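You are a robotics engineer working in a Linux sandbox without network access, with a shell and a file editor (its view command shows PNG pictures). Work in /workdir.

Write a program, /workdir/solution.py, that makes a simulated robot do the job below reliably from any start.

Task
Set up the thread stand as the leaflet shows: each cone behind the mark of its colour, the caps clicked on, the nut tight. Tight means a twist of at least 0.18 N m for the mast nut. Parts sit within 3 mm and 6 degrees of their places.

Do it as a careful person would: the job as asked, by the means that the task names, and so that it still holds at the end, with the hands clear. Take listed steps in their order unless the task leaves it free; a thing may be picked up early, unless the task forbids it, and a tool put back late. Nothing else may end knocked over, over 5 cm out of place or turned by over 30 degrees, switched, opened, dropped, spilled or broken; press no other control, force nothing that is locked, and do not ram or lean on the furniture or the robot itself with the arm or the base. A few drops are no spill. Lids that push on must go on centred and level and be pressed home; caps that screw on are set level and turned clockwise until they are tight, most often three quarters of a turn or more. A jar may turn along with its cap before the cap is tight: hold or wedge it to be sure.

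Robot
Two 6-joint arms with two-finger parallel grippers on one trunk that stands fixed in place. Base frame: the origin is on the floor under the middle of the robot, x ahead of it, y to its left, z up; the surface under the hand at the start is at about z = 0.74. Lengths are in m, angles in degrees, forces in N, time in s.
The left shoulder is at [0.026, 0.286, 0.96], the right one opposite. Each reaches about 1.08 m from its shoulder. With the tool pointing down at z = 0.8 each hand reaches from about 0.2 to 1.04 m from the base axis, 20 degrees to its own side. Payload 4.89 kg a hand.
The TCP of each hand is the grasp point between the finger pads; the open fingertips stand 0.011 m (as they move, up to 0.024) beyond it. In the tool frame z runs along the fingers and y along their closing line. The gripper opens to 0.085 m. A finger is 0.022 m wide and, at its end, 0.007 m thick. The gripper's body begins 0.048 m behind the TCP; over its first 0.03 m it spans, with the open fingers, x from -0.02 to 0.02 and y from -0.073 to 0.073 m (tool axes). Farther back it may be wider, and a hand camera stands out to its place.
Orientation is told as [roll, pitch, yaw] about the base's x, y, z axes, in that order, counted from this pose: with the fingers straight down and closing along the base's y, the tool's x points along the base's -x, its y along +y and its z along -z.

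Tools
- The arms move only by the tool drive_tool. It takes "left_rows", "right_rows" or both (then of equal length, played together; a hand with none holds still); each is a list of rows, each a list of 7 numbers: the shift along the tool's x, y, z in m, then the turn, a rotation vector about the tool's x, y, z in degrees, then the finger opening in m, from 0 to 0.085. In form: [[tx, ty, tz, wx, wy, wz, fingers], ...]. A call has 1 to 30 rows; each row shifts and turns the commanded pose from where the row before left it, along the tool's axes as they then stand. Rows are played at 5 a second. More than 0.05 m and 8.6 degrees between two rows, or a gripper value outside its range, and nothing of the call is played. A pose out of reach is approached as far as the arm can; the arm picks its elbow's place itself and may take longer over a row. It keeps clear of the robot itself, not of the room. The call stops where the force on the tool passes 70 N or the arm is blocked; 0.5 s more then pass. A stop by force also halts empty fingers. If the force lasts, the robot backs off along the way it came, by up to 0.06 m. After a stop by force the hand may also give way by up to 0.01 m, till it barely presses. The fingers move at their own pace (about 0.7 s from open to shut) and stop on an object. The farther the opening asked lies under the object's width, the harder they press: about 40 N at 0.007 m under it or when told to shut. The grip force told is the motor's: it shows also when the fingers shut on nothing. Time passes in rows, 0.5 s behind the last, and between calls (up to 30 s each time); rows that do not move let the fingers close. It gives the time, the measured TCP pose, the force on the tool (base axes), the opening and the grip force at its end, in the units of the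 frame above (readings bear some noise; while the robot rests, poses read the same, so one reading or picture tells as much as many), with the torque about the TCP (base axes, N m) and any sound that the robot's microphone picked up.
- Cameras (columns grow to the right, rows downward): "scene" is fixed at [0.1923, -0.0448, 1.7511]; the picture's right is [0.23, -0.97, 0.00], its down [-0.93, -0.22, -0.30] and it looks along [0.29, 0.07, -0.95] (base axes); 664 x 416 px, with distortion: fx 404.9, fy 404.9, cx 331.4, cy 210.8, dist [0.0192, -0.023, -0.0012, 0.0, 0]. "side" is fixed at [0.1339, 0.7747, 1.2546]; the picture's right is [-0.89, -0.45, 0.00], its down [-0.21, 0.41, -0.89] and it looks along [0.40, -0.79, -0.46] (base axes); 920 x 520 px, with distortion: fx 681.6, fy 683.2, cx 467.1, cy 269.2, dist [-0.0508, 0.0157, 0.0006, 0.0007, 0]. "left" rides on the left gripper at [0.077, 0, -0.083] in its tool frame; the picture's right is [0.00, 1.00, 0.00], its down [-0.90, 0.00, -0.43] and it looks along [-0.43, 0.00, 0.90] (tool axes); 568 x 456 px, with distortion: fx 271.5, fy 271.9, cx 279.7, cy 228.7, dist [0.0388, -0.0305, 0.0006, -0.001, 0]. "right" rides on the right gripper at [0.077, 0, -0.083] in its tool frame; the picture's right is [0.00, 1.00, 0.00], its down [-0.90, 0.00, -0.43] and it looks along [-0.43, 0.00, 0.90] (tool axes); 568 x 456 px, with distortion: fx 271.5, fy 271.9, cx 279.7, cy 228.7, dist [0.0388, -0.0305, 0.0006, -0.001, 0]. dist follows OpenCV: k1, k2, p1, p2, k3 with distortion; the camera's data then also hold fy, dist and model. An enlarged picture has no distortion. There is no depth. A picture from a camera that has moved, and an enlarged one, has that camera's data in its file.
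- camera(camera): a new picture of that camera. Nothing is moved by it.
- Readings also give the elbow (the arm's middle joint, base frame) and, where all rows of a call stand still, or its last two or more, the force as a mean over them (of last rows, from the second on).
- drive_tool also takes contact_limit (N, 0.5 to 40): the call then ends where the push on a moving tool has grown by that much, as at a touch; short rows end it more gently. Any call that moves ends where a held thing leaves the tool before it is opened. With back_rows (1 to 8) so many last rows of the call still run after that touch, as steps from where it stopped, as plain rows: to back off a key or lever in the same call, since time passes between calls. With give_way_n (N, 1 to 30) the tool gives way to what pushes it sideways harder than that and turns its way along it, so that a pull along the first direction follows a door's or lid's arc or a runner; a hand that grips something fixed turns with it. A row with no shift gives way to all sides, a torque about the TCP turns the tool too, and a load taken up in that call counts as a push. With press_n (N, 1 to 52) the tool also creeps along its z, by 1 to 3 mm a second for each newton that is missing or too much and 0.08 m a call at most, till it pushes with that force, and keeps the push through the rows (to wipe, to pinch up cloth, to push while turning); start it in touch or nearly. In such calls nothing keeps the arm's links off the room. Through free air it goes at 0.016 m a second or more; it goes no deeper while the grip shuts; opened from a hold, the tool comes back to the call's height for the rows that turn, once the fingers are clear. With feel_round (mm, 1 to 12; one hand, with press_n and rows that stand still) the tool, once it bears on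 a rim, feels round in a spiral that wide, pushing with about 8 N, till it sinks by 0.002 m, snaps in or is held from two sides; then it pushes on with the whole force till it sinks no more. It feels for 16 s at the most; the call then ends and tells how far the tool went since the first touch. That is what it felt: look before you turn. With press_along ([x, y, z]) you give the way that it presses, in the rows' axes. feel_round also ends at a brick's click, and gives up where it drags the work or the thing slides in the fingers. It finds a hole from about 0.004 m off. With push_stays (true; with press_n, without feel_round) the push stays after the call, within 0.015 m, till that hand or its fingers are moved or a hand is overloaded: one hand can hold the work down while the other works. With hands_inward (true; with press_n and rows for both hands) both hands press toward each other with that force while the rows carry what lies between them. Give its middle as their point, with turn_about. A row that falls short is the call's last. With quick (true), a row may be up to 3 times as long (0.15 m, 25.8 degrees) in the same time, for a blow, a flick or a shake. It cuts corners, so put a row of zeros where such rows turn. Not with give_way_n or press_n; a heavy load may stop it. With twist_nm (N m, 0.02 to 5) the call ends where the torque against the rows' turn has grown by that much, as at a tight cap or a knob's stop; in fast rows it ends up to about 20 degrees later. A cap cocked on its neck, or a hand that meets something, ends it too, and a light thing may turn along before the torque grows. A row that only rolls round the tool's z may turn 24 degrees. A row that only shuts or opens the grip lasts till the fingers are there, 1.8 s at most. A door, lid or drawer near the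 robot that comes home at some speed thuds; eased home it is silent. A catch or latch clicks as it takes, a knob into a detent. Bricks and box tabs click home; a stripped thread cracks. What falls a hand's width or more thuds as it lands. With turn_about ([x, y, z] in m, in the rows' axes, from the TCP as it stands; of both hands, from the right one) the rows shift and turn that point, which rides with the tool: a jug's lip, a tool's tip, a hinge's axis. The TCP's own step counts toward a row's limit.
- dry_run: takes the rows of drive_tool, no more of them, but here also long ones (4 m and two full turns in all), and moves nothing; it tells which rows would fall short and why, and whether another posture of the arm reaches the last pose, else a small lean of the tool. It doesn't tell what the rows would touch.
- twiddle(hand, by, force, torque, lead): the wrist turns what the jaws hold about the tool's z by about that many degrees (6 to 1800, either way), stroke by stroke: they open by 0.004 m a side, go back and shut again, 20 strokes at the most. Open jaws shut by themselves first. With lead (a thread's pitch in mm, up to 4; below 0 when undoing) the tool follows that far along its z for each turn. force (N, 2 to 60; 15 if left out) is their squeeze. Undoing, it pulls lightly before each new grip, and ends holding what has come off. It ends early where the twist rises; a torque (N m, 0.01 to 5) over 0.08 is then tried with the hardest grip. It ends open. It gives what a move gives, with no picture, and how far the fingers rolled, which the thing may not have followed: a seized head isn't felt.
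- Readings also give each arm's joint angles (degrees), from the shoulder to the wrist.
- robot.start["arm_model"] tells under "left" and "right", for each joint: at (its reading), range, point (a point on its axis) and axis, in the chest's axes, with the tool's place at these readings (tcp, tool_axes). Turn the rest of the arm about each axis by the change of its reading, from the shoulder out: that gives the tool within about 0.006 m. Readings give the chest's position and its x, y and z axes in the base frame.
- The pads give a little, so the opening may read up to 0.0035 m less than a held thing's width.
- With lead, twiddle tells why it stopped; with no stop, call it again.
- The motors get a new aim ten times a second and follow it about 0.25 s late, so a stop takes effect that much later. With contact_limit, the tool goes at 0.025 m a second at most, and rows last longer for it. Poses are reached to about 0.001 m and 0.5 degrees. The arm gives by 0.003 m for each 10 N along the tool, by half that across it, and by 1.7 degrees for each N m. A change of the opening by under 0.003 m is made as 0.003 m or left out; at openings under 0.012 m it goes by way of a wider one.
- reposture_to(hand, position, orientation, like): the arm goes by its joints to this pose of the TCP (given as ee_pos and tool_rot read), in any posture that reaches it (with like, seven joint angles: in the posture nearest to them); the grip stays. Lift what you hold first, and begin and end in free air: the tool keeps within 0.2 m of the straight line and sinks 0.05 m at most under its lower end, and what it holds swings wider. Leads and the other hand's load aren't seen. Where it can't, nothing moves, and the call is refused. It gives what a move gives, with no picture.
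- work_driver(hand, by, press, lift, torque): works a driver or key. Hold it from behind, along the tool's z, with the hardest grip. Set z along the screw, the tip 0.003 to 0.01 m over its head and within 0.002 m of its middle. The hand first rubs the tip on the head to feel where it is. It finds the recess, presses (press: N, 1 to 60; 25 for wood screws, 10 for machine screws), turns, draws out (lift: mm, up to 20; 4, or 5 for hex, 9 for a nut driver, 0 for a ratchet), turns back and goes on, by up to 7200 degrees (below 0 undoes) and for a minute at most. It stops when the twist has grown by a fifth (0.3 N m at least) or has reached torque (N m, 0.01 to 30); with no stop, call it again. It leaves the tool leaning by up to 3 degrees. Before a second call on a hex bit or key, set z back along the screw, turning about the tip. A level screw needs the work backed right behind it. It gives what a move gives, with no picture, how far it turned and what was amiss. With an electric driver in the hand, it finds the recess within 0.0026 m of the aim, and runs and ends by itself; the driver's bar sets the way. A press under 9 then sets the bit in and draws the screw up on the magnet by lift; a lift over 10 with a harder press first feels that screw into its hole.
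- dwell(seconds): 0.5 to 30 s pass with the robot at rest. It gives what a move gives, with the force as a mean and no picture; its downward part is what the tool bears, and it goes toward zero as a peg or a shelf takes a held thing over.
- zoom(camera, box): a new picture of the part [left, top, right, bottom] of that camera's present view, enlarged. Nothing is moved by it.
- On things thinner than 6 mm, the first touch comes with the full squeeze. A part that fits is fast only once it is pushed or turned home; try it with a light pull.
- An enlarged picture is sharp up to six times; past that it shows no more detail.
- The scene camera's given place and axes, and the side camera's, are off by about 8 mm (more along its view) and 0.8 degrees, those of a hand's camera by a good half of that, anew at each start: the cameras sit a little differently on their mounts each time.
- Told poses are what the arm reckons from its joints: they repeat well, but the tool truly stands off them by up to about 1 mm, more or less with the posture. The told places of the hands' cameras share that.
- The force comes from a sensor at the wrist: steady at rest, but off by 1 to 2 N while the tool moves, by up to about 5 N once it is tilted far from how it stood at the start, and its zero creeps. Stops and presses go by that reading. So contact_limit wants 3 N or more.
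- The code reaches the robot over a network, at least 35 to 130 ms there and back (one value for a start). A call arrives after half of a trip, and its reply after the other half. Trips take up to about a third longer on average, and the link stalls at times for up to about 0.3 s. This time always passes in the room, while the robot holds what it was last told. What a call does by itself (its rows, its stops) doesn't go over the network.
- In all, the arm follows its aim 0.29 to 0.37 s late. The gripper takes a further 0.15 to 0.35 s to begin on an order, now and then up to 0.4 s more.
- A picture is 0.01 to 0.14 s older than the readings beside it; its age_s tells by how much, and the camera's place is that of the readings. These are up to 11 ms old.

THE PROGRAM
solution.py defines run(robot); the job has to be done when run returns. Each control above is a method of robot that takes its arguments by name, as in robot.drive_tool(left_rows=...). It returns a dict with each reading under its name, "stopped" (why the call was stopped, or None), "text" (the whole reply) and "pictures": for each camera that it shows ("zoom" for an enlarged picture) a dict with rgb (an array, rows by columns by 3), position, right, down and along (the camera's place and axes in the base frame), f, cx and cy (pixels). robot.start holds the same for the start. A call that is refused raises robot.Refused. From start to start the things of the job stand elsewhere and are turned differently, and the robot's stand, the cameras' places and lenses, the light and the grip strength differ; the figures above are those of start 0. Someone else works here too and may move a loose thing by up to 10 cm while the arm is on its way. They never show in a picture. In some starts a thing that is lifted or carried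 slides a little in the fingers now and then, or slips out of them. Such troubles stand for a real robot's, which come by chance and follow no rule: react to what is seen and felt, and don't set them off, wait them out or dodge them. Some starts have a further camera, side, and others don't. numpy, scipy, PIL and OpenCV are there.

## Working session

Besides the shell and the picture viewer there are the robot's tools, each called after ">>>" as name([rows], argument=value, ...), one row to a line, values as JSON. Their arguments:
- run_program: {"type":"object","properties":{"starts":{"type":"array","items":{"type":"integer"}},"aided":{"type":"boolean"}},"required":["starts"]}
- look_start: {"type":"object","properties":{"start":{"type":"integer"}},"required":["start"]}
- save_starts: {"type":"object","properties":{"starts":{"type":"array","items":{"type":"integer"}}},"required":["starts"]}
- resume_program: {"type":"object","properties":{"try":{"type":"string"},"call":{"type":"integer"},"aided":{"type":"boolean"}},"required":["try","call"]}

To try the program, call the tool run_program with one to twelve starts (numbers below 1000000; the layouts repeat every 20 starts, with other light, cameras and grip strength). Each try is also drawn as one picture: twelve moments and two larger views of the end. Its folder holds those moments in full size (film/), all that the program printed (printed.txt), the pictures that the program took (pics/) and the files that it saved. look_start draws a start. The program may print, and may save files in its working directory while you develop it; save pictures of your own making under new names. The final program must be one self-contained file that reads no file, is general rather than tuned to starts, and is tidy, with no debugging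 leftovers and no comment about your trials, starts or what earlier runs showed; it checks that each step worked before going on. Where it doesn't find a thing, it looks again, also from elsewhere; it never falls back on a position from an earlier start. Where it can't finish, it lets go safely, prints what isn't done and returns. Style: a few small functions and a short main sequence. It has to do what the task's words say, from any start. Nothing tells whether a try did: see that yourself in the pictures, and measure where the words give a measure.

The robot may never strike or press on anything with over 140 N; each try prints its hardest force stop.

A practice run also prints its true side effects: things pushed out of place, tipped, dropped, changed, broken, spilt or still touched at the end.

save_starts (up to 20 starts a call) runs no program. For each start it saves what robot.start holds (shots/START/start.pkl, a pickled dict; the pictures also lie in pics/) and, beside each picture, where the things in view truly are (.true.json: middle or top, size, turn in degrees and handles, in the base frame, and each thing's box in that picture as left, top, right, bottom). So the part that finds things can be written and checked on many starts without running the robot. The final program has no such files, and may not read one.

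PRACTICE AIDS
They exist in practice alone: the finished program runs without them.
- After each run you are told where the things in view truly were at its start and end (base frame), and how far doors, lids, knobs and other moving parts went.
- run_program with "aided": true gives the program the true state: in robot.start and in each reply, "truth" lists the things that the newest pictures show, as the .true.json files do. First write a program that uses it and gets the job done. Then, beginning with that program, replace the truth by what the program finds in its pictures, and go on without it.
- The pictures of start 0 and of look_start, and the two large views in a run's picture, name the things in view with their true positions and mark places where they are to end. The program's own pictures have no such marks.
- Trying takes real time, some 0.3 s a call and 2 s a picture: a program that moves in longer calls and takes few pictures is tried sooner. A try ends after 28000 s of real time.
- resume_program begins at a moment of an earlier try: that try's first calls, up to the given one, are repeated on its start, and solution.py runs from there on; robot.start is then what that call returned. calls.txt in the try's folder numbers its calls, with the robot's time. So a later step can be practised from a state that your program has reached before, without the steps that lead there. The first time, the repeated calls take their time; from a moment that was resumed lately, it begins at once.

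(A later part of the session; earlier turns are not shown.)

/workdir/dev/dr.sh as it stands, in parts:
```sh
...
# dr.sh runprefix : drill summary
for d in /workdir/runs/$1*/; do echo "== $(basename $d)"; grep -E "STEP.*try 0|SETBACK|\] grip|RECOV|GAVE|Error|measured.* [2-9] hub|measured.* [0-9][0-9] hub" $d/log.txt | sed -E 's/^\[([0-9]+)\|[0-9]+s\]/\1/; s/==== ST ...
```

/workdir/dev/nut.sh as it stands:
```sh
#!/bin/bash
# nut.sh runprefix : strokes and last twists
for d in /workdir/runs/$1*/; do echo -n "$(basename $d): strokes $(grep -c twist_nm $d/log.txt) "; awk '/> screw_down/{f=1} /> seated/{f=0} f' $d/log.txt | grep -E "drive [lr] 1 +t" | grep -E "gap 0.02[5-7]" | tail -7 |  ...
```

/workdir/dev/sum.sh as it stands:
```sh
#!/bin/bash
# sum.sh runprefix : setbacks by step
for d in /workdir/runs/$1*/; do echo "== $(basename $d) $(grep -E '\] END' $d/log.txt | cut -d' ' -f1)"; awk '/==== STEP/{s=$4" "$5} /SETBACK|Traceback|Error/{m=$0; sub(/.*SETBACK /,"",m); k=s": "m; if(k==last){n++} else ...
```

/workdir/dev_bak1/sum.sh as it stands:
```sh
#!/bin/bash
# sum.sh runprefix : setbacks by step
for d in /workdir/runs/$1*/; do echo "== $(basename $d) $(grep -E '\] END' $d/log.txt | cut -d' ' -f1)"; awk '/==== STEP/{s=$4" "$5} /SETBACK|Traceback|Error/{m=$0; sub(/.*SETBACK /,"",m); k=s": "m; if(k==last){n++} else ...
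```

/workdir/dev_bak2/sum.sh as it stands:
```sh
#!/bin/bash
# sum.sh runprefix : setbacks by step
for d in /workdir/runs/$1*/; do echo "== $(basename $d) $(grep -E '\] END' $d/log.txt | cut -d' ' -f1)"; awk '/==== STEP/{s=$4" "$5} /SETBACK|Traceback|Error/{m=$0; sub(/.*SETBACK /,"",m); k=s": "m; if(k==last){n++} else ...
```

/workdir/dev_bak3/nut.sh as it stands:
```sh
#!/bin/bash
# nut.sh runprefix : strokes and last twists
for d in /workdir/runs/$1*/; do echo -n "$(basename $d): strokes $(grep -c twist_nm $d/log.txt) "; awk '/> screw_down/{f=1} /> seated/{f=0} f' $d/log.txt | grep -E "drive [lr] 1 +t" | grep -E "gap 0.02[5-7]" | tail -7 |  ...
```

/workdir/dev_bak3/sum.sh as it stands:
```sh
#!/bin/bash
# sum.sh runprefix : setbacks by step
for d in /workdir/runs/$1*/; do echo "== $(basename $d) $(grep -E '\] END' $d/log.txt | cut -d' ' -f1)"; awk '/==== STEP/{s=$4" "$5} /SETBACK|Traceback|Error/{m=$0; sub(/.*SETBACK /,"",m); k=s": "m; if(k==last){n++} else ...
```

```bash
cd /workdir; for p in "62 338" "63 318" "64 299" "71 344" "60 360" "66 428" "63 129" "71 165" "69 592"; do set -- $p; echo "== $1"; awk -v a=$(($2-6)) -v b=$(($2+18)) '{split($1,x,/[\[|]/); n=x[2]+0} n>=a&&n<=b' runs/031_start$1/log.txt | grep -E "fit (pin|sock)|STOP|feel_round|SETB" | sed -E 's/  */ /g; s/, /,/g; s/\|[0-9]+s//; s/ t [0-9.]+//; s/gap.*STOP.*/STOP/; s/gap.*Tq \[[^]]*\]//' | cut -c1-190 | head -6; done
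```

```text
== 62
[335] fit pin share 1.0 (479.5,192.7,862.6|[ -0. 0. -89.6]) d (0.1,0.1,0.1|[ 0. -0. -0.])
[338] drive r 1 {'contact_limit': 12} [0.4802,0.1924,0.8901] [-0.1,-0.2,-90.0] F [0.5,-0.2,-0.4] STOP
[338] SETBACK the cap missed the pin
[344] fit pin share 0.95 (479.5,192.5,862.5|[ -0. 0. -89.7]) d (-0.0,0.1,0.1|[ 0. 0. -0.])
== 63
[315] fit pin share 1.0 (632.9,41.0,862.6|[ -0. 0. -103.6]) d (-0.3,0.0,0.1|[ 0. 0. -0.])
[318] drive r 1 {'contact_limit': 12} [0.6335,0.0406,0.8905] [-0.2,0.2,-103.6] F [-1.6,-0.8,0.8] STOP
[318] SETBACK the cap missed the pin
[324] fit pin share 0.99 (632.8,40.8,862.7|[ -0. 0. -103.7]) d (-0.1,0.0,0.1|[0. 0. 0.])
== 64
[296] fit pin share 0.89 (573.6,182.1,861.9|[ -0. 0. -92.2]) d (-0.3,0.0,0.1|[-0. 0. 0.])
[299] drive r 1 {'contact_limit': 12} [0.574,0.1826,0.8904] [0.1,0.7,-92.2] F [0.3,0.2,0.1] STOP
[299] SETBACK the cap missed the pin
[305] fit pin share 0.94 (573.6,181.8,861.9|[ -0. 0. -92.1]) d (-0.1,0.1,0.1|[ 0. 0. -0.])
== 71
[341] fit pin share 0.99 (590.3,124.6,862.3|[ -0. 0. -89.5]) d (-0.4,0.1,0.0|[0. 0. 0.])
[344] drive r 1 {'contact_limit': 12} [0.5907,0.1256,0.8897] [0.1,0.7,-88.7] F [0.5,0.6,0.4] STOP
[344] SETBACK the cap missed the pin
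[350] fit pin share 0.99 (590.1,124.8,862.3|[ -0. 0. -89.6]) d (-0.4,-0.1,0.0|[-0. 0. 0.])
== 60
[357] fit pin share 1.0 (614.7,9.7,862.1|[ 0. -0. -88.3]) d (-0.4,-0.1,0.1|[ 0. 0. -0.])
[360] drive r 1 {'contact_limit': 12} [0.6147,0.0091,0.8907] [0.2,0.2,-88.6] F [0.1,0.1,-0.5] STOP
[360] SETBACK the cap missed the pin
[366] fit pin share 1.0 (614.6,9.6,862.0|[ 0. -0. -88.3]) d (-0.2,-0.0,0.1|[0. 0. 0.])
== 66
[425] fit pin share 1.04 (480.2,-194.2,862.4|[ -0. 0. -86.6]) d (0.3,0.0,-0.0|[-0. -0. -0.])
[428] drive l 1 {'contact_limit': 12} [0.48,-0.1937,0.8896] [-0.1,0.3,93.3] F [-0.7,-0.8,0.2] STOP
[428] SETBACK the cap missed the pin
[434] fit pin share 1.0 (480.1,-194.2,862.4|[ -0. 0. -86.8]) d (0.1,0.1,-0.0|[ 0. -0. -0.])
[437] drive l 1 {'contact_limit': 12} [0.4801,-0.1937,0.8893] [0.4,0.8,93.3] F [-0.8,-0.5,0.6] STOP
[438] drive l 5 {'press_n': 9,'press_along': [-0.013962180339145274,-0.006980579792697705,0.9998781570901202],'feel_round': 4} [0.4794,-0.1927,0.8795] [-0.2,1.3,93.4] F [2.3,-3.3,5.9]  the l
== 63
[126] fit pin share 0.9 (576.1,-196.3,862.4|[ -0. 0. -103.6]) d (-0.1,0.1,0.0|[-0. 0. -0.])
[129] drive r 2 {'contact_limit': 12} [0.5759,-0.1959,0.883] [-0.1,-1.4,76.7] F [-2.1,-2.5,-1.6] STOP
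[129] SETBACK the cushion missed the pin
[135] fit pin share 0.98 (576.2,-196.2,862.4|[ -0. 0. -103.6]) d (0.1,0.1,-0.0|[-0. 0. 0.])
== 71
[162] fit pin share 0.98 (591.5,54.9,862.3|[ -0. 0. -89.5]) d (0.1,0.1,0.1|[-0. 0. -0.])
[165] drive l 3 {'contact_limit': 12} [0.5914,0.0555,0.9061] [0.3,-0.2,-89.3] F [0.5,-0.1,-0.2] STOP
[165] SETBACK the holder missed the pin
[171] fit pin share 0.97 (591.2,54.5,862.3|[ -0. 0. -89.5]) d (0.3,0.1,0.0|[-0. 0. -0.])
== 69
[589] fit socket share 0.89 (630.8,-143.2,774.9|[ 0. 0. -82.4]) d (0.2,-0.0,-0.1|[ 0. 0. -0.])
[592] drive r 1 {'contact_limit': 12} [0.6314,-0.1416,0.8819] [-0.6,-2.4,-82.9] F [0.3,0.4,0.4] STOP
[592] SETBACK the mast foot missed the socket
[598] fit socket share 0.87 (630.9,-143.1,775.0|[ 0. 0. -82.4]) d (-0.2,-0.0,0.0|[ 0. 0. -0.])
[601] drive r 1 {'contact_limit': 12} [0.6307,-0.142,0.8819] [0.0,-2.2,-82.4] F [0.5,0.7,0.3] STOP
[602] drive r 5 {'press_n': 9,'press_along': [0.038387809087519945,3.469446951953614e-18,0.999262916410621],'feel_round': 4} [0.6282,-0.1405,0.8589] [1.4,-1.8,-82.4] F [0.5,0.2,1.9] STOP
```

View /workdir/runs/031_start69/film.png

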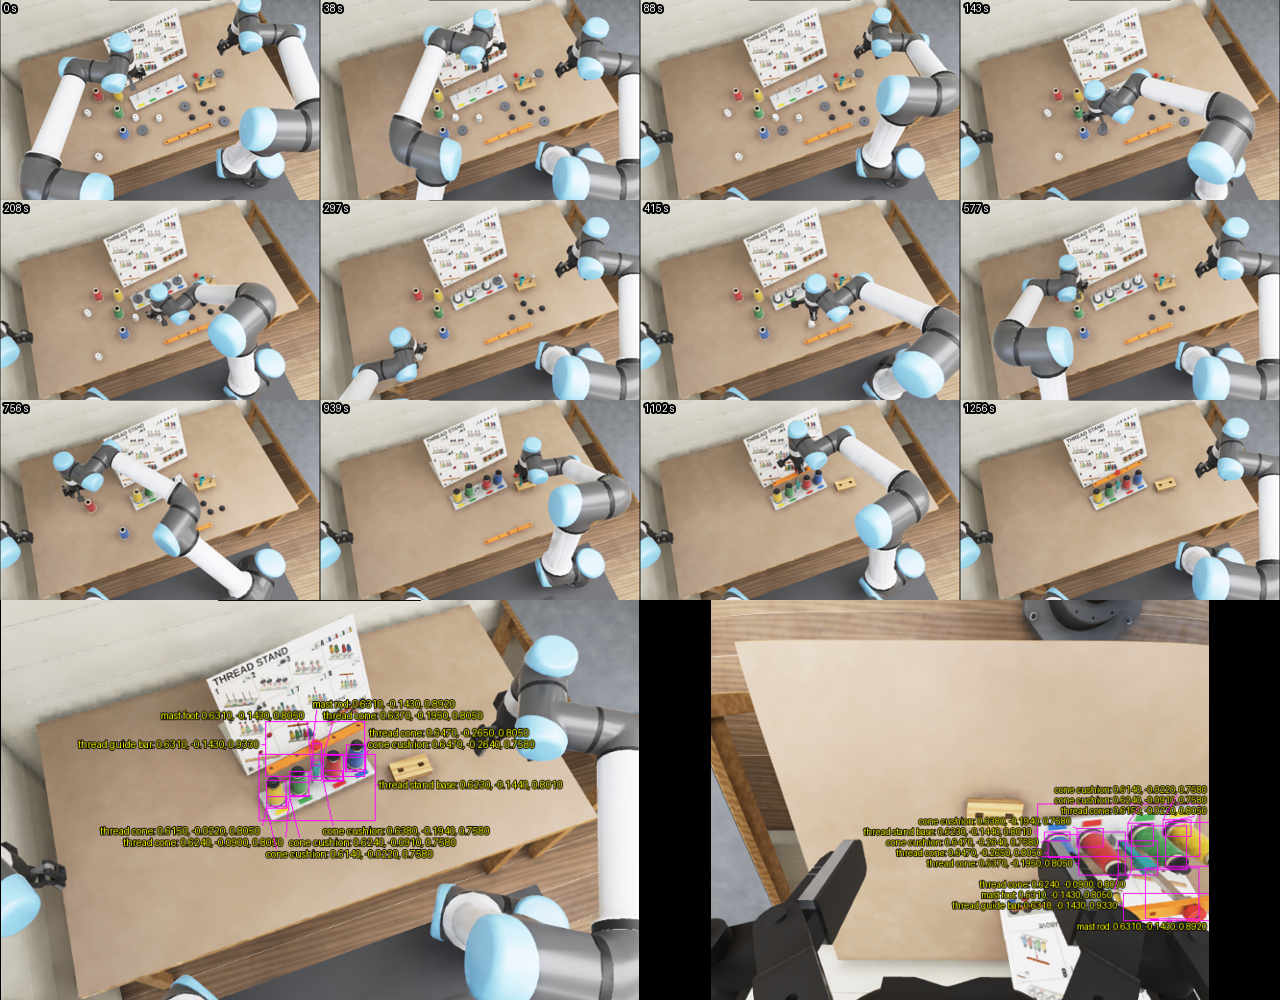

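```bash
cd /workdir; grep -lE "left the fingers|has turned in" runs/02[3-9]*/log.txt runs/031*/log.txt | sed 's/runs.//; s/.log.txt//' | tr '\n' ' '; rm -rf dev_bak3; cp -r dev dev_bak3
```

```text
023_start47 023_start48 023_start49 023_start51 023_start52 023_start53 024_start26 025_start37 026_start53 027_start44 027_start47 027_start48 027_start49 027_start52 031_start66 031_start69 
```

>>> run_program(starts=[72,73,74,75,76,77,78,79,86,89])

```text
start 72: the program ran to its end; ended at 881 s after 540 calls; force stops 0; side effects: none; picture: runs/032_start72/film.png
truly, at the start (base frame, m): thread stand base middle [0.699, -0.034, 0.801], turned 77.0 degrees; cone cushion middle [0.561, -0.152, 0.744], turned 50.0 degrees; cone holder middle [0.675, 0.387, 0.758], turned 3.0 degrees; thread cone middle [0.741, 0.19, 0.782], turned 5.0 degrees; cone cushion middle [0.452, 0.193, 0.744], turned 46.0 degrees; cone holder middle [0.43, 0.367, 0.758], turned -112.0 degrees; thread cone middle [0.578, 0.195, 0.782], turned -68.0 degrees; cone cushion middle [0.387, -0.165, 0.744], turned -41.0 degrees; cone holder middle [0.848, 0.221, 0.758], turned -31.0 degrees; thread cone middle [0.719, 0.274, 0.782], turned -106.0 degrees; cone cushion middle [0.559, -0.44, 0.744], turned -45.0 degrees; cone holder middle [0.421, 0.098, 0.758], turned 1.0 degrees; thread cone middle [0.602, 0.3, 0.782], turned -90.0 degrees; mast foot middle [0.66, -0.26, 0.795], turned -90.0 degrees; mast rod middle [0.66, -0.32, 0.802], turned -90.0 degrees; thread guide bar middle [0.488, -0.038, 0.745], turned -88.0 degrees
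truly, at the end (base frame, m): thread stand base middle [0.699, -0.034, 0.801], turned 77.0 degrees; cone cushion middle [0.679, -0.082, 0.758], turned 122.0 degrees; cone holder middle [0.703, 0.019, 0.781], turned -101.0 degrees; thread cone middle [0.663, -0.15, 0.805], turned 97.0 degrees; cone cushion middle [0.704, 0.019, 0.758], turned -59.0 degrees; cone holder middle [0.72, 0.087, 0.781], turned 144.0 degrees; thread cone middle [0.679, -0.082, 0.805], turned 8.0 degrees; cone cushion middle [0.72, 0.087, 0.758], turned -151.0 degrees; cone holder middle [0.679, -0.082, 0.781], turned 77.0 degrees; thread cone middle [0.704, 0.019, 0.805], turned 151.0 degrees; cone cushion middle [0.663, -0.15, 0.758], turned 32.0 degrees; cone holder middle [0.663, -0.15, 0.781], turned 78.0 degrees; thread cone middle [0.72, 0.086, 0.805], turned 166.0 degrees; mast foot middle [0.691, -0.032, 0.805], turned -104.0 degrees; mast rod middle [0.691, -0.032, 0.892], turned 75.0 degrees; thread guide bar middle [0.691, -0.032, 0.933], turned 78.0 degrees
The thread stand is set up.

start 73: the program ran to its end; ended at 1126 s after 699 calls; force stops 0; side effects: none; picture: runs/032_start73/film.png
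truly, at the start (base frame, m): thread stand base middle [0.671, 0.012, 0.801], turned -88.0 degrees; cone cushion middle [0.571, 0.121, 0.744], turned 162.0 degrees; cone holder middle [0.565, 0.226, 0.758], turned -170.0 degrees; thread cone middle [0.767, 0.228, 0.782], turned -88.0 degrees; cone cushion middle [0.483, 0.224, 0.744], turned -39.0 degrees; cone holder middle [0.685, 0.404, 0.758], turned -153.0 degrees; thread cone middle [0.634, 0.221, 0.782], turned 164.0 degrees; cone cushion middle [0.765, -0.017, 0.744], turned -86.0 degrees; cone holder middle [0.781, 0.139, 0.758], turned 131.0 degrees; thread cone middle [0.768, 0.321, 0.782], turned -85.0 degrees; cone cushion middle [0.492, -0.203, 0.744], turned -3.0 degrees; cone holder middle [0.512, 0.358, 0.758], turned -179.0 degrees; thread cone middle [0.651, 0.333, 0.782], turned -100.0 degrees; mast foot middle [0.711, -0.195, 0.795], turned -94.0 degrees; mast rod middle [0.707, -0.255, 0.802], turned -94.0 degrees; thread guide bar middle [0.476, -0.007, 0.745], turned 106.0 degrees
truly, at the end (base frame, m): thread stand base middle [0.671, 0.012, 0.801], turned -88.0 degrees; cone cushion middle [0.676, 0.134, 0.758], turned 80.0 degrees; cone holder middle [0.676, 0.134, 0.781], turned -157.0 degrees; thread cone middle [0.676, 0.134, 0.805], turned -172.0 degrees; cone cushion middle [0.678, 0.064, 0.758], turned -132.0 degrees; thread cone middle [0.678, 0.065, 0.805], turned 91.0 degrees; cone cushion middle [0.683, -0.11, 0.758], turned 13.0 degrees; cone holder middle [0.68, -0.04, 0.781], turned -111.0 degrees; thread cone middle [0.681, -0.04, 0.805], turned -90.0 degrees; cone cushion middle [0.681, -0.04, 0.758], turned 86.0 degrees; cone holder middle [0.683, -0.11, 0.781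], turned -88.0 degrees; thread cone middle [0.683, -0.11, 0.805], turned -2.0 degrees; mast foot middle [0.679, 0.012, 0.805], turned 91.0 degrees; mast rod middle [0.679, 0.013, 0.892], turned 90.0 degrees; thread guide bar middle [0.679, 0.012, 0.933], turned 93.0 degrees; spool cap middle [0.676, 0.134, 0.858], turned 47.0 degrees
The thread stand is set up.

start 74: the program ran to its end; ended at 931 s after 555 calls; force stops 0; side effects: none; picture: runs/032_start74/film.png
truly, at the start (base frame, m): thread stand base middle [0.574, 0.009, 0.801], turned -87.0 degrees; cone cushion middle [0.429, 0.226, 0.744], turned -128.0 degrees; cone holder middle [0.436, 0.367, 0.758], turned -14.0 degrees; thread cone middle [0.735, 0.243, 0.782], turned -170.0 degrees; cone cushion middle [0.468, 0.087, 0.744], turned 112.0 degrees; cone holder middle [0.421, 0.303, 0.758], turned -99.0 degrees; thread cone middle [0.687, 0.156, 0.782], turned 152.0 degrees; cone cushion middle [0.687, -0.082, 0.744], turned 7.0 degrees; cone holder middle [0.457, -0.096, 0.758], turned 104.0 degrees; thread cone middle [0.54, 0.231, 0.782], turned -77.0 degrees; cone cushion middle [0.786, -0.353, 0.744], turned -127.0 degrees; cone holder middle [0.845, 0.384, 0.758], turned -12.0 degrees; thread cone middle [0.634, 0.264, 0.782], turned -95.0 degrees; mast foot middle [0.609, -0.213, 0.795], turned -83.0 degrees; mast rod middle [0.617, -0.272, 0.802], turned -83.0 degrees; thread guide bar middle [0.405, 0.02, 0.745], turned -90.0 degrees
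truly, at the end (base frame, m): thread stand base middle [0.574, 0.009, 0.801], turned -87.0 degrees; cone cushion middle [0.577, 0.131, 0.758], turned 167.0 degrees; cone holder middle [0.588, -0.112, 0.781], turned 69.0 degrees; thread cone middle [0.577, 0.132, 0.805], turned 103.0 degrees; cone cushion middle [0.588, -0.112, 0.758], turned -161.0 degrees; cone holder middle [0.58, 0.062, 0.781], turned 171.0 degrees; thread cone middle [0.579, 0.062, 0.805], turned 65.0 degrees; cone cushion middle [0.58, 0.062, 0.758], turned -41.0 degrees; cone holder middle [0.585, -0.042, 0.781], turned -157.0 degrees; thread cone middle [0.584, -0.043, 0.805], turned 18.0 degrees; cone cushion middle [0.585, -0.042, 0.758], turned -43.0 degrees; cone holder middle [0.577, 0.131, 0.781], turned -103.0 degrees; thread cone middle [0.588, -0.112, 0.805], turned -7.0 degrees; mast foot middle [0.583, 0.01, 0.805], turned -89.0 degrees; mast rod middle [0.582, 0.01, 0.892], turned -90.0 degrees; thread guide bar middle [0.582, 0.01, 0.933], turned 94.0 degrees
The thread stand is set up.

start 75: the program ran to its end; ended at 1087 s after 749 calls; force stops 0; side effects: none; picture: runs/032_start75/film.png
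truly, at the start (base frame, m): thread stand base middle [0.577, -0.083, 0.801], turned -77.0 degrees; cone cushion middle [0.439, 0.205, 0.744], turned -156.0 degrees; cone holder middle [0.628, 0.321, 0.758], turned -149.0 degrees; thread cone middle [0.726, 0.152, 0.782], turned -88.0 degrees; cone cushion middle [0.747, 0.039, 0.744], turned 27.0 degrees; cone holder middle [0.5, 0.328, 0.758], turned -114.0 degrees; thread cone middle [0.636, 0.152, 0.782], turned -81.0 degrees; cone cushion middle [0.544, 0.165, 0.744], turned -41.0 degrees; cone holder middle [0.876, 0.231, 0.758], turned -97.0 degrees; thread cone middle [0.769, 0.232, 0.782], turned -114.0 degrees; cone cushion middle [0.718, -0.105, 0.744], turned 161.0 degrees; cone holder middle [0.428, 0.129, 0.758], turned 32.0 degrees; thread cone middle [0.646, 0.23, 0.782], turned -85.0 degrees; mast foot middle [0.66, -0.31, 0.795], turned -90.0 degrees; mast rod middle [0.66, -0.37, 0.802], turned -90.0 degrees; thread guide bar middle [0.452, -0.312, 0.745], turned 87.0 degrees
truly, at the end (base frame, m): thread stand base middle [0.578, -0.083, 0.801], turned -77.0 degrees; cone cushion middle [0.612, -0.2, 0.758], turned -87.0 degrees; cone holder middle [0.574, -0.03, 0.781], turned 168.0 degrees; thread cone middle [0.559, 0.039, 0.805], turned -166.0 degrees; cone cushion middle [0.574, -0.03, 0.758], turned -52.0 degrees; cone holder middle [0.559, 0.038, 0.781], turned 170.0 degrees; thread cone middle [0.574, -0.03, 0.805], turned -173.0 degrees; cone cushion middle [0.559, 0.038, 0.758], turned -124.0 degrees; cone holder middle [0.612, -0.2, 0.781], turned 3.0 degrees; thread cone middle [0.597, -0.133, 0.805], turned -9.0 degrees; cone cushion middle [0.597, -0.131, 0.758], turned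 -90.0 degrees; cone holder middle [0.597, -0.132, 0.781], turned 132.0 degrees; thread cone middle [0.612, -0.202, 0.805], turned -88.0 degrees; mast foot middle [0.586, -0.081, 0.805], turned 102.0 degrees; mast rod middle [0.586, -0.081, 0.892], turned -78.0 degrees; thread guide bar middle [0.587, -0.081, 0.933], turned -78.0 degrees
nut not fitted

start 76: the program ran to its end; ended at 858 s after 526 calls; force stops 0; side effects: none; picture: runs/032_start76/film.png
truly, at the start (base frame, m): thread stand base middle [0.527, -0.082, 0.801], turned -90.0 degrees; cone cushion middle [0.411, -0.027, 0.744], turned 100.0 degrees; cone holder middle [0.655, 0.034, 0.758], turned 63.0 degrees; thread cone middle [0.638, 0.128, 0.782], turned -5.0 degrees; cone cushion middle [0.322, -0.15, 0.744], turned 146.0 degrees; cone holder middle [0.537, 0.34, 0.758], turned -138.0 degrees; thread cone middle [0.561, 0.15, 0.782], turned -84.0 degrees; cone cushion middle [0.624, -0.083, 0.744], turned -18.0 degrees; cone holder middle [0.469, 0.319, 0.758], turned -73.0 degrees; thread cone middle [0.626, 0.224, 0.782], turned -93.0 degrees; cone cushion middle [0.37, -0.466, 0.744], turned -15.0 degrees; cone holder middle [0.789, 0.176, 0.758], turned 3.0 degrees; thread cone middle [0.514, 0.231, 0.782], turned -97.0 degrees; mast foot middle [0.559, -0.355, 0.795], turned -81.0 degrees; mast rod middle [0.568, -0.414, 0.802], turned -81.0 degrees; thread guide bar middle [0.376, 0.161, 0.745], turned -108.0 degrees
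truly, at the end (base frame, m): thread stand base middle [0.527, -0.082, 0.801], turned -90.0 degrees; cone cushion middle [0.535, -0.134, 0.758], turned -162.0 degrees; cone holder middle [0.536, -0.204, 0.781], turned -173.0 degrees; thread cone middle [0.534, 0.041, 0.805], turned -96.0 degrees; cone cushion middle [0.535, -0.03, 0.758], turned 52.0 degrees; cone holder middle [0.534, -0.03, 0.781], turned 132.0 degrees; thread cone middle [0.534, -0.029, 0.805], turned -174.0 degrees; cone cushion middle [0.534, 0.041, 0.758], turned -109.0 degrees; cone holder middle [0.534, 0.041, 0.781], turned -153.0 degrees; thread cone middle [0.535, -0.135, 0.805], turned -6.0 degrees; cone cushion middle [0.536, -0.203, 0.758], turned 76.0 degrees; cone holder middle [0.535, -0.134, 0.781], turned 94.0 degrees; thread cone middle [0.536, -0.203, 0.805], turned -12.0 degrees; mast foot middle [0.535, -0.082, 0.805], turned -91.0 degrees; mast rod middle [0.535, -0.082, 0.892], turned -91.0 degrees; thread guide bar middle [0.534, -0.082, 0.933], turned 92.0 degrees
The thread stand is set up.

start 77: the program ran to its end; ended at 1169 s after 718 calls; force stops 0; side effects: none; picture: runs/032_start77/film.png
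truly, at the start (base frame, m): thread stand base middle [0.522, -0.13, 0.801], turned -90.0 degrees; cone cushion middle [0.596, 0.239, 0.744], turned 81.0 degrees; cone holder middle [0.666, -0.078, 0.758], turned 163.0 degrees; thread cone middle [0.635, 0.112, 0.782], turned -89.0 degrees; cone cushion middle [0.423, -0.001, 0.744], turned -168.0 degrees; cone holder middle [0.608, 0.029, 0.758], turned 5.0 degrees; thread cone middle [0.53, 0.09, 0.782], turned -84.0 degrees; cone cushion middle [0.385, -0.187, 0.744], turned 66.0 degrees; cone holder middle [0.417, -0.1, 0.758], turned -34.0 degrees; thread cone middle [0.716, 0.15, 0.782], turned -79.0 degrees; cone cushion middle [0.343, -0.305, 0.744], turned -41.0 degrees; cone holder middle [0.426, 0.162, 0.758], turned 73.0 degrees; thread cone middle [0.517, 0.173, 0.782], turned -86.0 degrees; mast foot middle [0.547, -0.357, 0.795], turned -92.0 degrees; mast rod middle [0.546, -0.417, 0.802], turned -92.0 degrees; thread guide bar middle [0.335, 0.01, 0.745], turned -81.0 degrees
truly, at the end (base frame, m): thread stand base middle [0.522, -0.13, 0.801], turned -90.0 degrees; cone cushion middle [0.531, -0.008, 0.758], turned -13.0 degrees; cone holder middle [0.53, -0.078, 0.781], turned 68.0 degrees; thread cone middle [0.53, -0.008, 0.805], turned -179.0 degrees; cone cushion middle [0.53, -0.182, 0.758], turned -72.0 degrees; cone holder middle [0.53, -0.182, 0.781], turned 50.0 degrees; thread cone middle [0.531, -0.077, 0.805], turned -172.0 degrees; cone cushion middle [0.53, -0.078, 0.758], turned -21.0 degrees; cone holder middle [0.531, -0.252, 0.781], turned 60.0 degrees; thread cone middle [0.529, -0.182, 0.805], turned 12.0 degrees; cone cushion middle [0.53, -0.252, 0.758], turned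 42.0 degrees; cone holder middle [0.531, -0.008, 0.781], turned -22.0 degrees; thread cone middle [0.531, -0.253, 0.805], turned 3.0 degrees; mast foot middle [0.53, -0.13, 0.805], turned 89.0 degrees; mast rod middle [0.53, -0.13, 0.892], turned -92.0 degrees; thread guide bar middle [0.53, -0.13, 0.933], turned -88.0 degrees
The thread stand is set up.

start 78: the program ran to its end; ended at 851 s after 532 calls; force stops 0; side effects: none; picture: runs/032_start78/film.png
truly, at the start (base frame, m): thread stand base middle [0.631, 0.063, 0.801], turned -91.0 degrees; cone cushion middle [0.533, 0.508, 0.744], turned 156.0 degrees; cone holder middle [0.516, 0.385, 0.758], turned 4.0 degrees; thread cone middle [0.761, 0.277, 0.782], turned -113.0 degrees; cone cushion middle [0.759, -0.013, 0.744], turned 42.0 degrees; cone holder middle [0.521, 0.273, 0.758], turned -110.0 degrees; thread cone middle [0.658, 0.273, 0.782], turned -84.0 degrees; cone cushion middle [0.756, 0.151, 0.744], turned -134.0 degrees; cone holder middle [0.539, -0.053, 0.758], turned 4.0 degrees; thread cone middle [0.798, 0.407, 0.782], turned 135.0 degrees; cone cushion middle [0.458, -0.149, 0.744], turned 173.0 degrees; cone holder middle [0.46, 0.443, 0.758], turned -179.0 degrees; thread cone middle [0.672, 0.372, 0.782], turned -96.0 degrees; mast foot middle [0.657, -0.169, 0.795], turned -93.0 degrees; mast rod middle [0.655, -0.229, 0.802], turned -93.0 degrees; thread guide bar middle [0.484, 0.039, 0.745], turned -88.0 degrees
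truly, at the end (base frame, m): thread stand base middle [0.631, 0.063, 0.801], turned -91.0 degrees; cone cushion middle [0.641, 0.185, 0.758], turned 70.0 degrees; cone holder middle [0.638, 0.011, 0.781], turned 104.0 degrees; thread cone middle [0.641, 0.186, 0.805], turned 156.0 degrees; cone cushion middle [0.637, -0.059, 0.758], turned 139.0 degrees; cone holder middle [0.641, 0.185, 0.781], turned 155.0 degrees; thread cone middle [0.639, 0.116, 0.805], turned 153.0 degrees; cone cushion middle [0.64, 0.115, 0.758], turned 133.0 degrees; cone holder middle [0.637, -0.059, 0.781], turned 95.0 degrees; thread cone middle [0.638, 0.01, 0.805], turned -136.0 degrees; cone cushion middle [0.639, 0.01, 0.758], turned -106.0 degrees; cone holder middle [0.64, 0.115, 0.781], turned 101.0 degrees; thread cone middle [0.637, -0.059, 0.805], turned -8.0 degrees; mast foot middle [0.639, 0.063, 0.805], turned 88.0 degrees; mast rod middle [0.639, 0.063, 0.892], turned 88.0 degrees; thread guide bar middle [0.639, 0.063, 0.933], turned -89.0 degrees
The thread stand is set up.

start 79: the program ran to its end; ended at 987 s after 638 calls; force stops 0; side effects: none; picture: runs/032_start79/film.png
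truly, at the start (base frame, m): thread stand base middle [0.475, -0.039, 0.801], turned -95.0 degrees; cone cushion middle [0.313, 0.277, 0.744], turned 14.0 degrees; cone holder middle [0.28, 0.155, 0.758], turned -131.0 degrees; thread cone middle [0.603, 0.201, 0.782], turned 134.0 degrees; cone cushion middle [0.367, 0.102, 0.744], turned -90.0 degrees; cone holder middle [0.62, 0.39, 0.758], turned -68.0 degrees; thread cone middle [0.446, 0.182, 0.782], turned -76.0 degrees; cone cushion middle [0.591, -0.064, 0.744], turned -83.0 degrees; cone holder middle [0.352, 0.352, 0.758], turned 60.0 degrees; thread cone middle [0.586, 0.291, 0.782], turned -90.0 degrees; cone cushion middle [0.451, -0.453, 0.744], turned -173.0 degrees; cone holder middle [0.616, 0.047, 0.758], turned 2.0 degrees; thread cone middle [0.485, 0.297, 0.782], turned -89.0 degrees; mast foot middle [0.495, -0.279, 0.795], turned -82.0 degrees; mast rod middle [0.503, -0.339, 0.802], turned -82.0 degrees; thread guide bar middle [0.267, -0.089, 0.745], turned -87.0 degrees
truly, at the end (base frame, m): thread stand base middle [0.475, -0.039, 0.801], turned -95.0 degrees; cone cushion middle [0.473, -0.161, 0.758], turned 100.0 degrees; cone holder middle [0.473, -0.161, 0.781], turned -30.0 degrees; thread cone middle [0.495, 0.082, 0.805], turned 70.0 degrees; cone cushion middle [0.494, 0.082, 0.758], turned 174.0 degrees; cone holder middle [0.494, 0.082, 0.781], turned -163.0 degrees; thread cone middle [0.488, 0.013, 0.805], turned -170.0 degrees; cone cushion middle [0.479, -0.092, 0.758], turned 12.0 degrees; cone holder middle [0.478, -0.092, 0.781], turned 151.0 degrees; thread cone middle [0.478, -0.092, 0.805], turned -7.0 degrees; cone cushion middle [0.488, 0.012, 0.758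], turned 98.0 degrees; cone holder middle [0.488, 0.013, 0.781], turned -92.0 degrees; thread cone middle [0.473, -0.161, 0.805], turned -4.0 degrees; mast foot middle [0.483, -0.039, 0.805], turned -95.0 degrees; mast rod middle [0.483, -0.039, 0.892], turned -97.0 degrees; thread guide bar middle [0.483, -0.039, 0.933], turned -94.0 degrees
The thread stand is set up.

start 86: the program ran to its end; ended at 1014 s after 668 calls; force stops 0; side effects: none; picture: runs/032_start86/film.png
truly, at the start (base frame, m): thread stand base middle [0.465, -0.073, 0.801], turned -87.0 degrees; cone cushion middle [0.598, -0.005, 0.744], turned 142.0 degrees; cone holder middle [0.756, 0.241, 0.758], turned 179.0 degrees; thread cone middle [0.624, 0.104, 0.782], turned -113.0 degrees; cone cushion middle [0.365, 0.161, 0.744], turned 86.0 degrees; cone holder middle [0.568, 0.305, 0.758], turned 119.0 degrees; thread cone middle [0.44, 0.14, 0.782], turned -97.0 degrees; cone cushion middle [0.304, -0.447, 0.744], turned -17.0 degrees; cone holder middle [0.299, 0.273, 0.758], turned 63.0 degrees; thread cone middle [0.593, 0.21, 0.782], turned -82.0 degrees; cone cushion middle [0.592, -0.18, 0.744], turned 7.0 degrees; cone holder middle [0.414, 0.238, 0.758], turned 147.0 degrees; thread cone middle [0.491, 0.222, 0.782], turned -81.0 degrees; mast foot middle [0.507, -0.325, 0.795], turned -82.0 degrees; mast rod middle [0.516, -0.385, 0.802], turned -82.0 degrees; thread guide bar middle [0.314, -0.065, 0.745], turned -91.0 degrees
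truly, at the end (base frame, m): thread stand base middle [0.465, -0.073, 0.801], turned -87.0 degrees; cone cushion middle [0.476, -0.124, 0.758], turned -82.0 degrees; cone holder middle [0.476, -0.125, 0.781], turned -153.0 degrees; thread cone middle [0.466, 0.05, 0.805], turned 161.0 degrees; cone cushion middle [0.466, 0.05, 0.758], turned -4.0 degrees; cone holder middle [0.47, -0.02, 0.781], turned 45.0 degrees; thread cone middle [0.47, -0.019, 0.805], turned -168.0 degrees; cone cushion middle [0.48, -0.194, 0.758], turned -70.0 degrees; cone holder middle [0.48, -0.194, 0.781], turned 163.0 degrees; thread cone middle [0.476, -0.125, 0.805], turned 12.0 degrees; cone cushion middle [0.47, -0.02, 0.758], turned -69.0 degrees; cone holder middle [0.465, 0.05, 0.781], turned 63.0 degrees; thread cone middle [0.48, -0.195, 0.805], turned 12.0 degrees; mast foot middle [0.473, -0.072, 0.805], turned -88.0 degrees; mast rod middle [0.473, -0.072, 0.892], turned -89.0 degrees; thread guide bar middle [0.473, -0.072, 0.933], turned 95.0 degrees
The thread stand is set up.

start 89: the program ran to its end; ended at 1164 s after 707 calls; force stops 0; side effects: none; picture: runs/032_start89/film.png
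truly, at the start (base frame, m): thread stand base middle [0.623, -0.144, 0.801], turned -82.0 degrees; cone cushion middle [0.44, 0.008, 0.744], turned -163.0 degrees; cone holder middle [0.473, -0.093, 0.758], turned -113.0 degrees; thread cone middle [0.663, 0.073, 0.782], turned -88.0 degrees; cone cushion middle [0.494, -0.25, 0.744], turned 82.0 degrees; cone holder middle [0.625, 0.255, 0.758], turned -97.0 degrees; thread cone middle [0.568, 0.099, 0.782], turned -78.0 degrees; cone cushion middle [0.345, -0.415, 0.744], turned -69.0 degrees; cone holder middle [0.517, 0.023, 0.758], turned -168.0 degrees; thread cone middle [0.702, 0.176, 0.782], turned -80.0 degrees; cone cushion middle [0.622, -0.51, 0.744], turned -96.0 degrees; cone holder middle [0.38, 0.256, 0.758], turned -74.0 degrees; thread cone middle [0.45, 0.103, 0.782], turned -83.0 degrees; mast foot middle [0.578, -0.373, 0.795], turned -92.0 degrees; mast rod middle [0.577, -0.433, 0.802], turned -92.0 degrees; thread guide bar middle [0.345, -0.211, 0.745], turned -87.0 degrees
truly, at the end (base frame, m): thread stand base middle [0.623, -0.144, 0.801], turned -82.0 degrees; cone cushion middle [0.624, -0.092, 0.758], turned 80.0 degrees; cone holder middle [0.638, -0.195, 0.781], turned -62.0 degrees; thread cone middle [0.615, -0.021, 0.805], turned -171.0 degrees; cone cushion middle [0.638, -0.194, 0.758], turned 175.0 degrees; cone holder middle [0.624, -0.091, 0.781], turned 161.0 degrees; thread cone middle [0.623, -0.09, 0.805], turned -159.0 degrees; cone cushion middle [0.647, -0.264, 0.758], turned 23.0 degrees; cone holder middle [0.614, -0.022, 0.781], turned 114.0 degrees; thread cone middle [0.637, -0.194, 0.805], turned 19.0 degrees; cone cushion middle [0.614, -0.022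, 0.758], turned -154.0 degrees; cone holder middle [0.647, -0.263, 0.781], turned -79.0 degrees; thread cone middle [0.647, -0.263, 0.805], turned 16.0 degrees; mast foot middle [0.631, -0.143, 0.805], turned 97.0 degrees; mast rod middle [0.631, -0.142, 0.892], turned 96.0 degrees; thread guide bar middle [0.631, -0.143, 0.933], turned -80.0 degrees
The thread stand is set up.
```

```bash
cd /workdir; N=16 dev/sum.sh 032; dev/nut.sh 032 | cut -c1-90; grep -il crack runs/032*/log.txt
```

```text
== 032_start72 [540|1650s]
== 032_start73 [699|1677s]
  [139|333s] 4 holder: the holder left the fingers
  [336|676s] 10 red: the red cone left the fingers
  [496|973s] 15 cap: the cap left the fingers
== 032_start74 [555|1609s]
== 032_start75 [749|1522s]
  [148|339s] 4 holder: the holder missed the pin
  [285|588s] 11 blue: the blue cone left the fingers
  [367|711s] 12 cap: the cap missed the pin
  [397|782s] 13 cap: the cap missed the pin
  [544|1223s] 19 nut: the nut left the fingers
  [585|1279s] 19 nut: it is not clear how the nut lies
  [632|1342s] 19 nut: the nut missed the stud x12
== 032_start76 [526|1490s]
== 032_start77 [718|1955s]
  [280|541s] 11 blue: no blue cone where it seemed to be
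  [364|689s] 13 cap: the cap missed the pin
  [437|873s] 16 mast: the mast foot missed the socket
  [461|930s] 17 mast: the mast rod left the fingers
  [491|974s] 17 mast: the left arm was held up
  [522|1020s] 17 mast: no mast rod where it seemed to be
  [570|1092s] 17 mast: the mast rod has turned in the fingers
== 032_start78 [532|1534s]
== 032_start79 [638|1690s]
  [214|503s] 8 yellow: the yellow cone left the fingers
  [289|619s] 10 red: no red cone where it seemed to be
== 032_start86 [668|1599s]
  [94|234s] 2 cushion: no cushion where it seemed to be
  [138|324s] 2 cushion: the cushion left the fingers
  [183|383s] 3 cushion: the cushion left the fingers
  [425|806s] 13 cap: the cap missed the pin
== 032_start89 [707|1776s]
  [142|351s] 4 holder: the holder left the fingers
  [223|509s] 6 holder: the holder left the fingers x2
032_start72: strokes 10 -0.01 0.01 0.0 0.0 0.0 0.25 0.35  | share 0.73 (691.1,-31.8,938.9|
032_start73: strokes 10 -0.01 -0.03 -0.03 0.22 0.19 0.3 0.38  | share 0.79 (679.9,12.4,938
032_start74: strokes 10 0.15 0.16 0.17 0.2 0.22 0.26 0.25  | share 0.84 (582.4,10.0,938.5|
032_start75: strokes 0  | share 0.75 (515.7,251.2,789.0|[-0.   0.1 74.6]) d (0.1,-0.3,0.2|
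032_start76: strokes 10 0.0 -0.02 -0.01 0.0 0.19 0.27 0.31  | share 0.89 (534.4,-81.7,941.
032_start77: strokes 10 -0.01 0.07 0.15 0.06 0.2 0.27 0.29  | share 0.76 (530.0,-129.1,937
032_start78: strokes 10 0.02 0.01 0.22 0.15 0.25 0.34 0.41  | share 0.81 (637.7,62.4,941.0
032_start79: strokes 10 0.25 0.27 0.23 0.13 0.29 0.33 0.33  | share 0.81 (482.6,-39.0,940.
032_start86: strokes 10 0.01 0.01 0.0 0.0 0.22 0.3 0.39  | share 0.9 (472.9,-73.2,941.4|[ 
032_start89: strokes 10 -0.04 -0.03 -0.03 -0.02 0.17 0.27 0.36  | share 0.82 (630.6,-143.6
```

View /workdir/runs/032_start75/film.png

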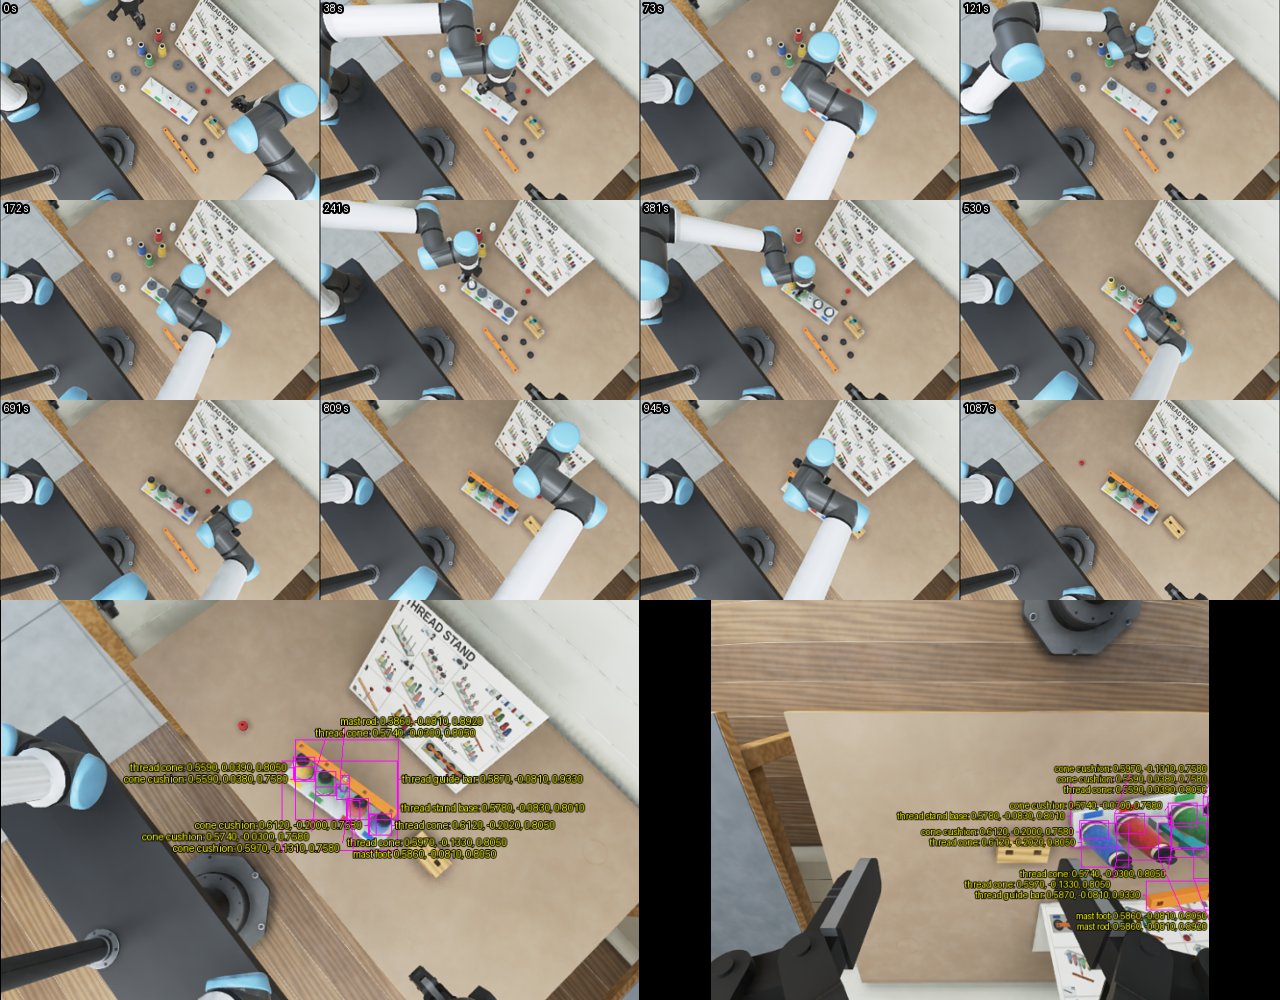

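```bash
cd /workdir; d=runs/032_start75; awk '{split($1,x,/[\[|]/); n=x[2]+0} n>=572&&n<=645' $d/log.txt | grep -E "fit |STOP|feel_round|SETB|\] grip|measured|contact_limit" | sed -E 's/  */ /g; s/, /,/g; s/\|[0-9]+s//; s/ t [0-9.]+//; s/Tq.*STOP.*/STOP/; s/Tq \[[^]]*\]//' | cut -c1-170 | head -50; ls $d/f6[0-4]*.jpg | tr '\n' ' '
```

```text
[576] fit nut share 0.79 (796.9,-240.7,740.3|[-0. 0. -0.]) d (-0.6,-0.3,0.1|[-0. 0. -0.])
[576] fit nut share 0.84 (797.5,-240.7,753.9|[178.9 15.7 0.5]) d (-0.1,0.0,-0.6|[-0.3 -0.2 0. ])
[576] measured nut 15 hub [ 797.6 -240.7 747.7] tilt 179.5 head -50.6 
[577] grip [-0.1 0. 0.04] crowd 0 1.6s
[579] fit nut share 0.71 (796.5,-240.8,756.4|[179. 15.8 0.9]) d (-1.0,-0.1,-2.5|[ 0.1 0.3 -0. ])
[579] fit nut share 0.71 (796.2,-240.8,756.9|[179. 15.8 0.6]) d (-0.4,-0.0,-0.6|[ 0. -0.2 0. ])
[579] fit nut share 0.78 (796.2,-240.8,740.0|[-0. 0. -0.]) d (-0.7,-0.1,-0.3|[-0. -0. -0.])
[579] measured nut 5 hub [ 796.2 -240.8 746.2] tilt 0.0 head 83.4 
[580] grip [0.1 0. 0.04] crowd 0 0.8s
[582] fit nut share 0.78 (796.3,-240.8,739.8|[-0. -0. -0.]) d (0.2,0.0,-0.2|[-0. -0. 0.])
[582] fit nut share 0.81 (795.9,-240.9,757.3|[179.1 15.8 0.1]) d (-0.3,0.1,-0.4|[ 0.1 -0.3 0. ])
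[582] fit nut share 0.82 (795.8,-240.9,757.4|[179.1 15.8 -0.1]) d (-0.1,-0.0,-0.1|[ 0.1 -0.1 -0. ])
[582] measured nut 4 hub [ 795.8 -240.9 751.2] tilt 179.8 head -97.4 
[583] grip [ 75.1 -40. 0.04] crowd 67 1.2s
[585] fit nut share 0.84 (796.5,-245.2,756.2|[-178.2 -15.7 -1.1]) d (-0.1,4.3,1.2|[1.2 0.9 0. ])
[585] measured nut 4 hub [ 797.1 -242.3 744.7] tilt 0.0 head 60.4 
[585] SETBACK it is not clear how the nut lies
[616] fit nut share 0.74 (796.8,-240.8,740.3|[-0. -0. -0.]) d (-0.7,-0.2,0.1|[-0. -0. -0.])
[616] fit nut share 0.82 (797.5,-240.8,753.5|[178.2 16.8 0.3]) d (-0.3,0.1,-0.8|[-1.1 0.1 -0.6])
[616] fit nut share 0.83 (797.4,-240.8,754.0|[178.2 16.8 0.7]) d (-0.1,0.0,-0.5|[ 0. 0.2 -0. ])
[616] measured nut 15 hub [ 797.5 -240.9 747.8] tilt 178.9 head -61.9 
[617] grip [0. 0. 0.04] crowd 0 1.6s
[619] fit nut share 0.68 (796.8,-241.0,756.4|[178.4 16.9 0.9]) d (-0.6,0.1,-2.3|[ 0.2 0.1 -0. ])
[619] fit nut share 0.72 (796.4,-241.0,757.1|[178.6 16.9 0.7]) d (-0.4,-0.1,-0.7|[ 0.2 -0.1 0. ])
[619] fit nut share 0.73 (796.8,-240.9,739.7|[ -0. -0. -169.9]) d (0.3,0.0,-0.4|[ 0. -0. 0.])
[619] fit nut share 0.76 (796.4,-241.0,740.1|[-0. 0. -0.]) d (-0.4,-0.2,-0.2|[0. 0. 0.])
[619] measured nut 5 hub [ 796.4 -241. 746.4] tilt 0.0 head 3.8 
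[620] grip [0. 0. 0.04] crowd 0 1.1s
[622] fit nut share 0.79 (796.5,-241.1,739.8|[ 0. 0. -0.]) d (0.1,-0.0,-0.3|[ 0. 0. -0.])
[622] measured nut 4 hub [ 796.5 -241.1 746.1] tilt 0.0 head -24.4 
[624] drive r 1 {'contact_limit': 5} [0.7966,-0.2412,0.7679] [-0.3,-0.3,0.0] F [0.6,-0.1,1.0] gap 0.0385 0.1  
[627] fit stand share 1.0 (577.7,-82.2,740.5|[ 0. -0. -77.3]) d (-0.1,-0.5,0.0|[ 0. 0. -0.])
[628] fit nut share 0.76 (594.3,-115.2,964.3|[ 0.1 0.1 -77.1]) d (-0.1,0.1,-0.6|[ 0.1 0. -0. ])
[628] fit nut share 0.8 (594.4,-115.8,963.5|[ 0.7 1. -77.1]) d (0.5,0.1,-1.4|[ 0. 1. -0.])
[628] fit nut share 0.77 (594.3,-115.2,964.2|[ 8.1 10. -76.8]) d (-0.2,0.1,-0.7|[ 0.2 11.8 -0. ])
[629] fit stud share 0.96 (586.0,-80.9,950.6|[ 0.2 -0.7 -77.4]) d (0.5,0.5,0.1|[ 0.5 -0.4 -0.2])
[632] drive r 1 {'contact_limit': 4} [0.5863,-0.0804,0.9682] [-0.1,-0.4,-77.6] F [0.6,0.4,0.7] gap 0.0269 35.4  
[632] SETBACK the nut missed the stud
[638] fit stand share 1.0 (577.9,-82.3,740.5|[ 0. -0. -77.2]) d (0.1,0.2,0.0|[-0. -0. 0.])
[639] fit nut share 0.73 (592.9,-114.9,965.1|[ 0.2 -0. -77.2]) d (0.1,-0.1,-0.1|[0.1 0.1 0. ])
[639] fit nut share 0.83 (593.1,-115.6,964.3|[ 0.5 0.6 -77.2]) d (0.8,-0.1,-0.9|[-0.1 0.7 -0. ])
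[639] fit nut share 0.66 (592.8,-114.2,965.8|[ 8.8 11.2 -76.8]) d (-0.6,-0.0,0.7|[-0.2 13.1 -0. ])
[640] fit stud share 0.95 (586.4,-80.9,950.7|[ -0.3 -0. -77.6]) d (0.5,0.6,0.2|[-0.2 -0.2 -0.4])
[643] drive r 1 {'contact_limit': 4} [0.586,-0.0794,0.9689] [-0.1,-1.0,-77.2] F [0.4,0.1,0.6] gap 0.0269 35.1  
[643] SETBACK the nut missed the stud
runs/032_start75/f616nut.jpg runs/032_start75/f619nut.jpg runs/032_start75/f622nut.jpg runs/032_start75/f627sta.jpg runs/032_start75/f628nut.jpg runs/032_start75/f629stu.jpg runs/032_start75/f638sta.jpg runs/032_start75/f639nut.jpg runs/032_start75/f640stu.jpg runs/032_start75/f647sta.jpg runs/032_start75/f648nut.jpg runs/032_start75/f649stu.jpg 
```

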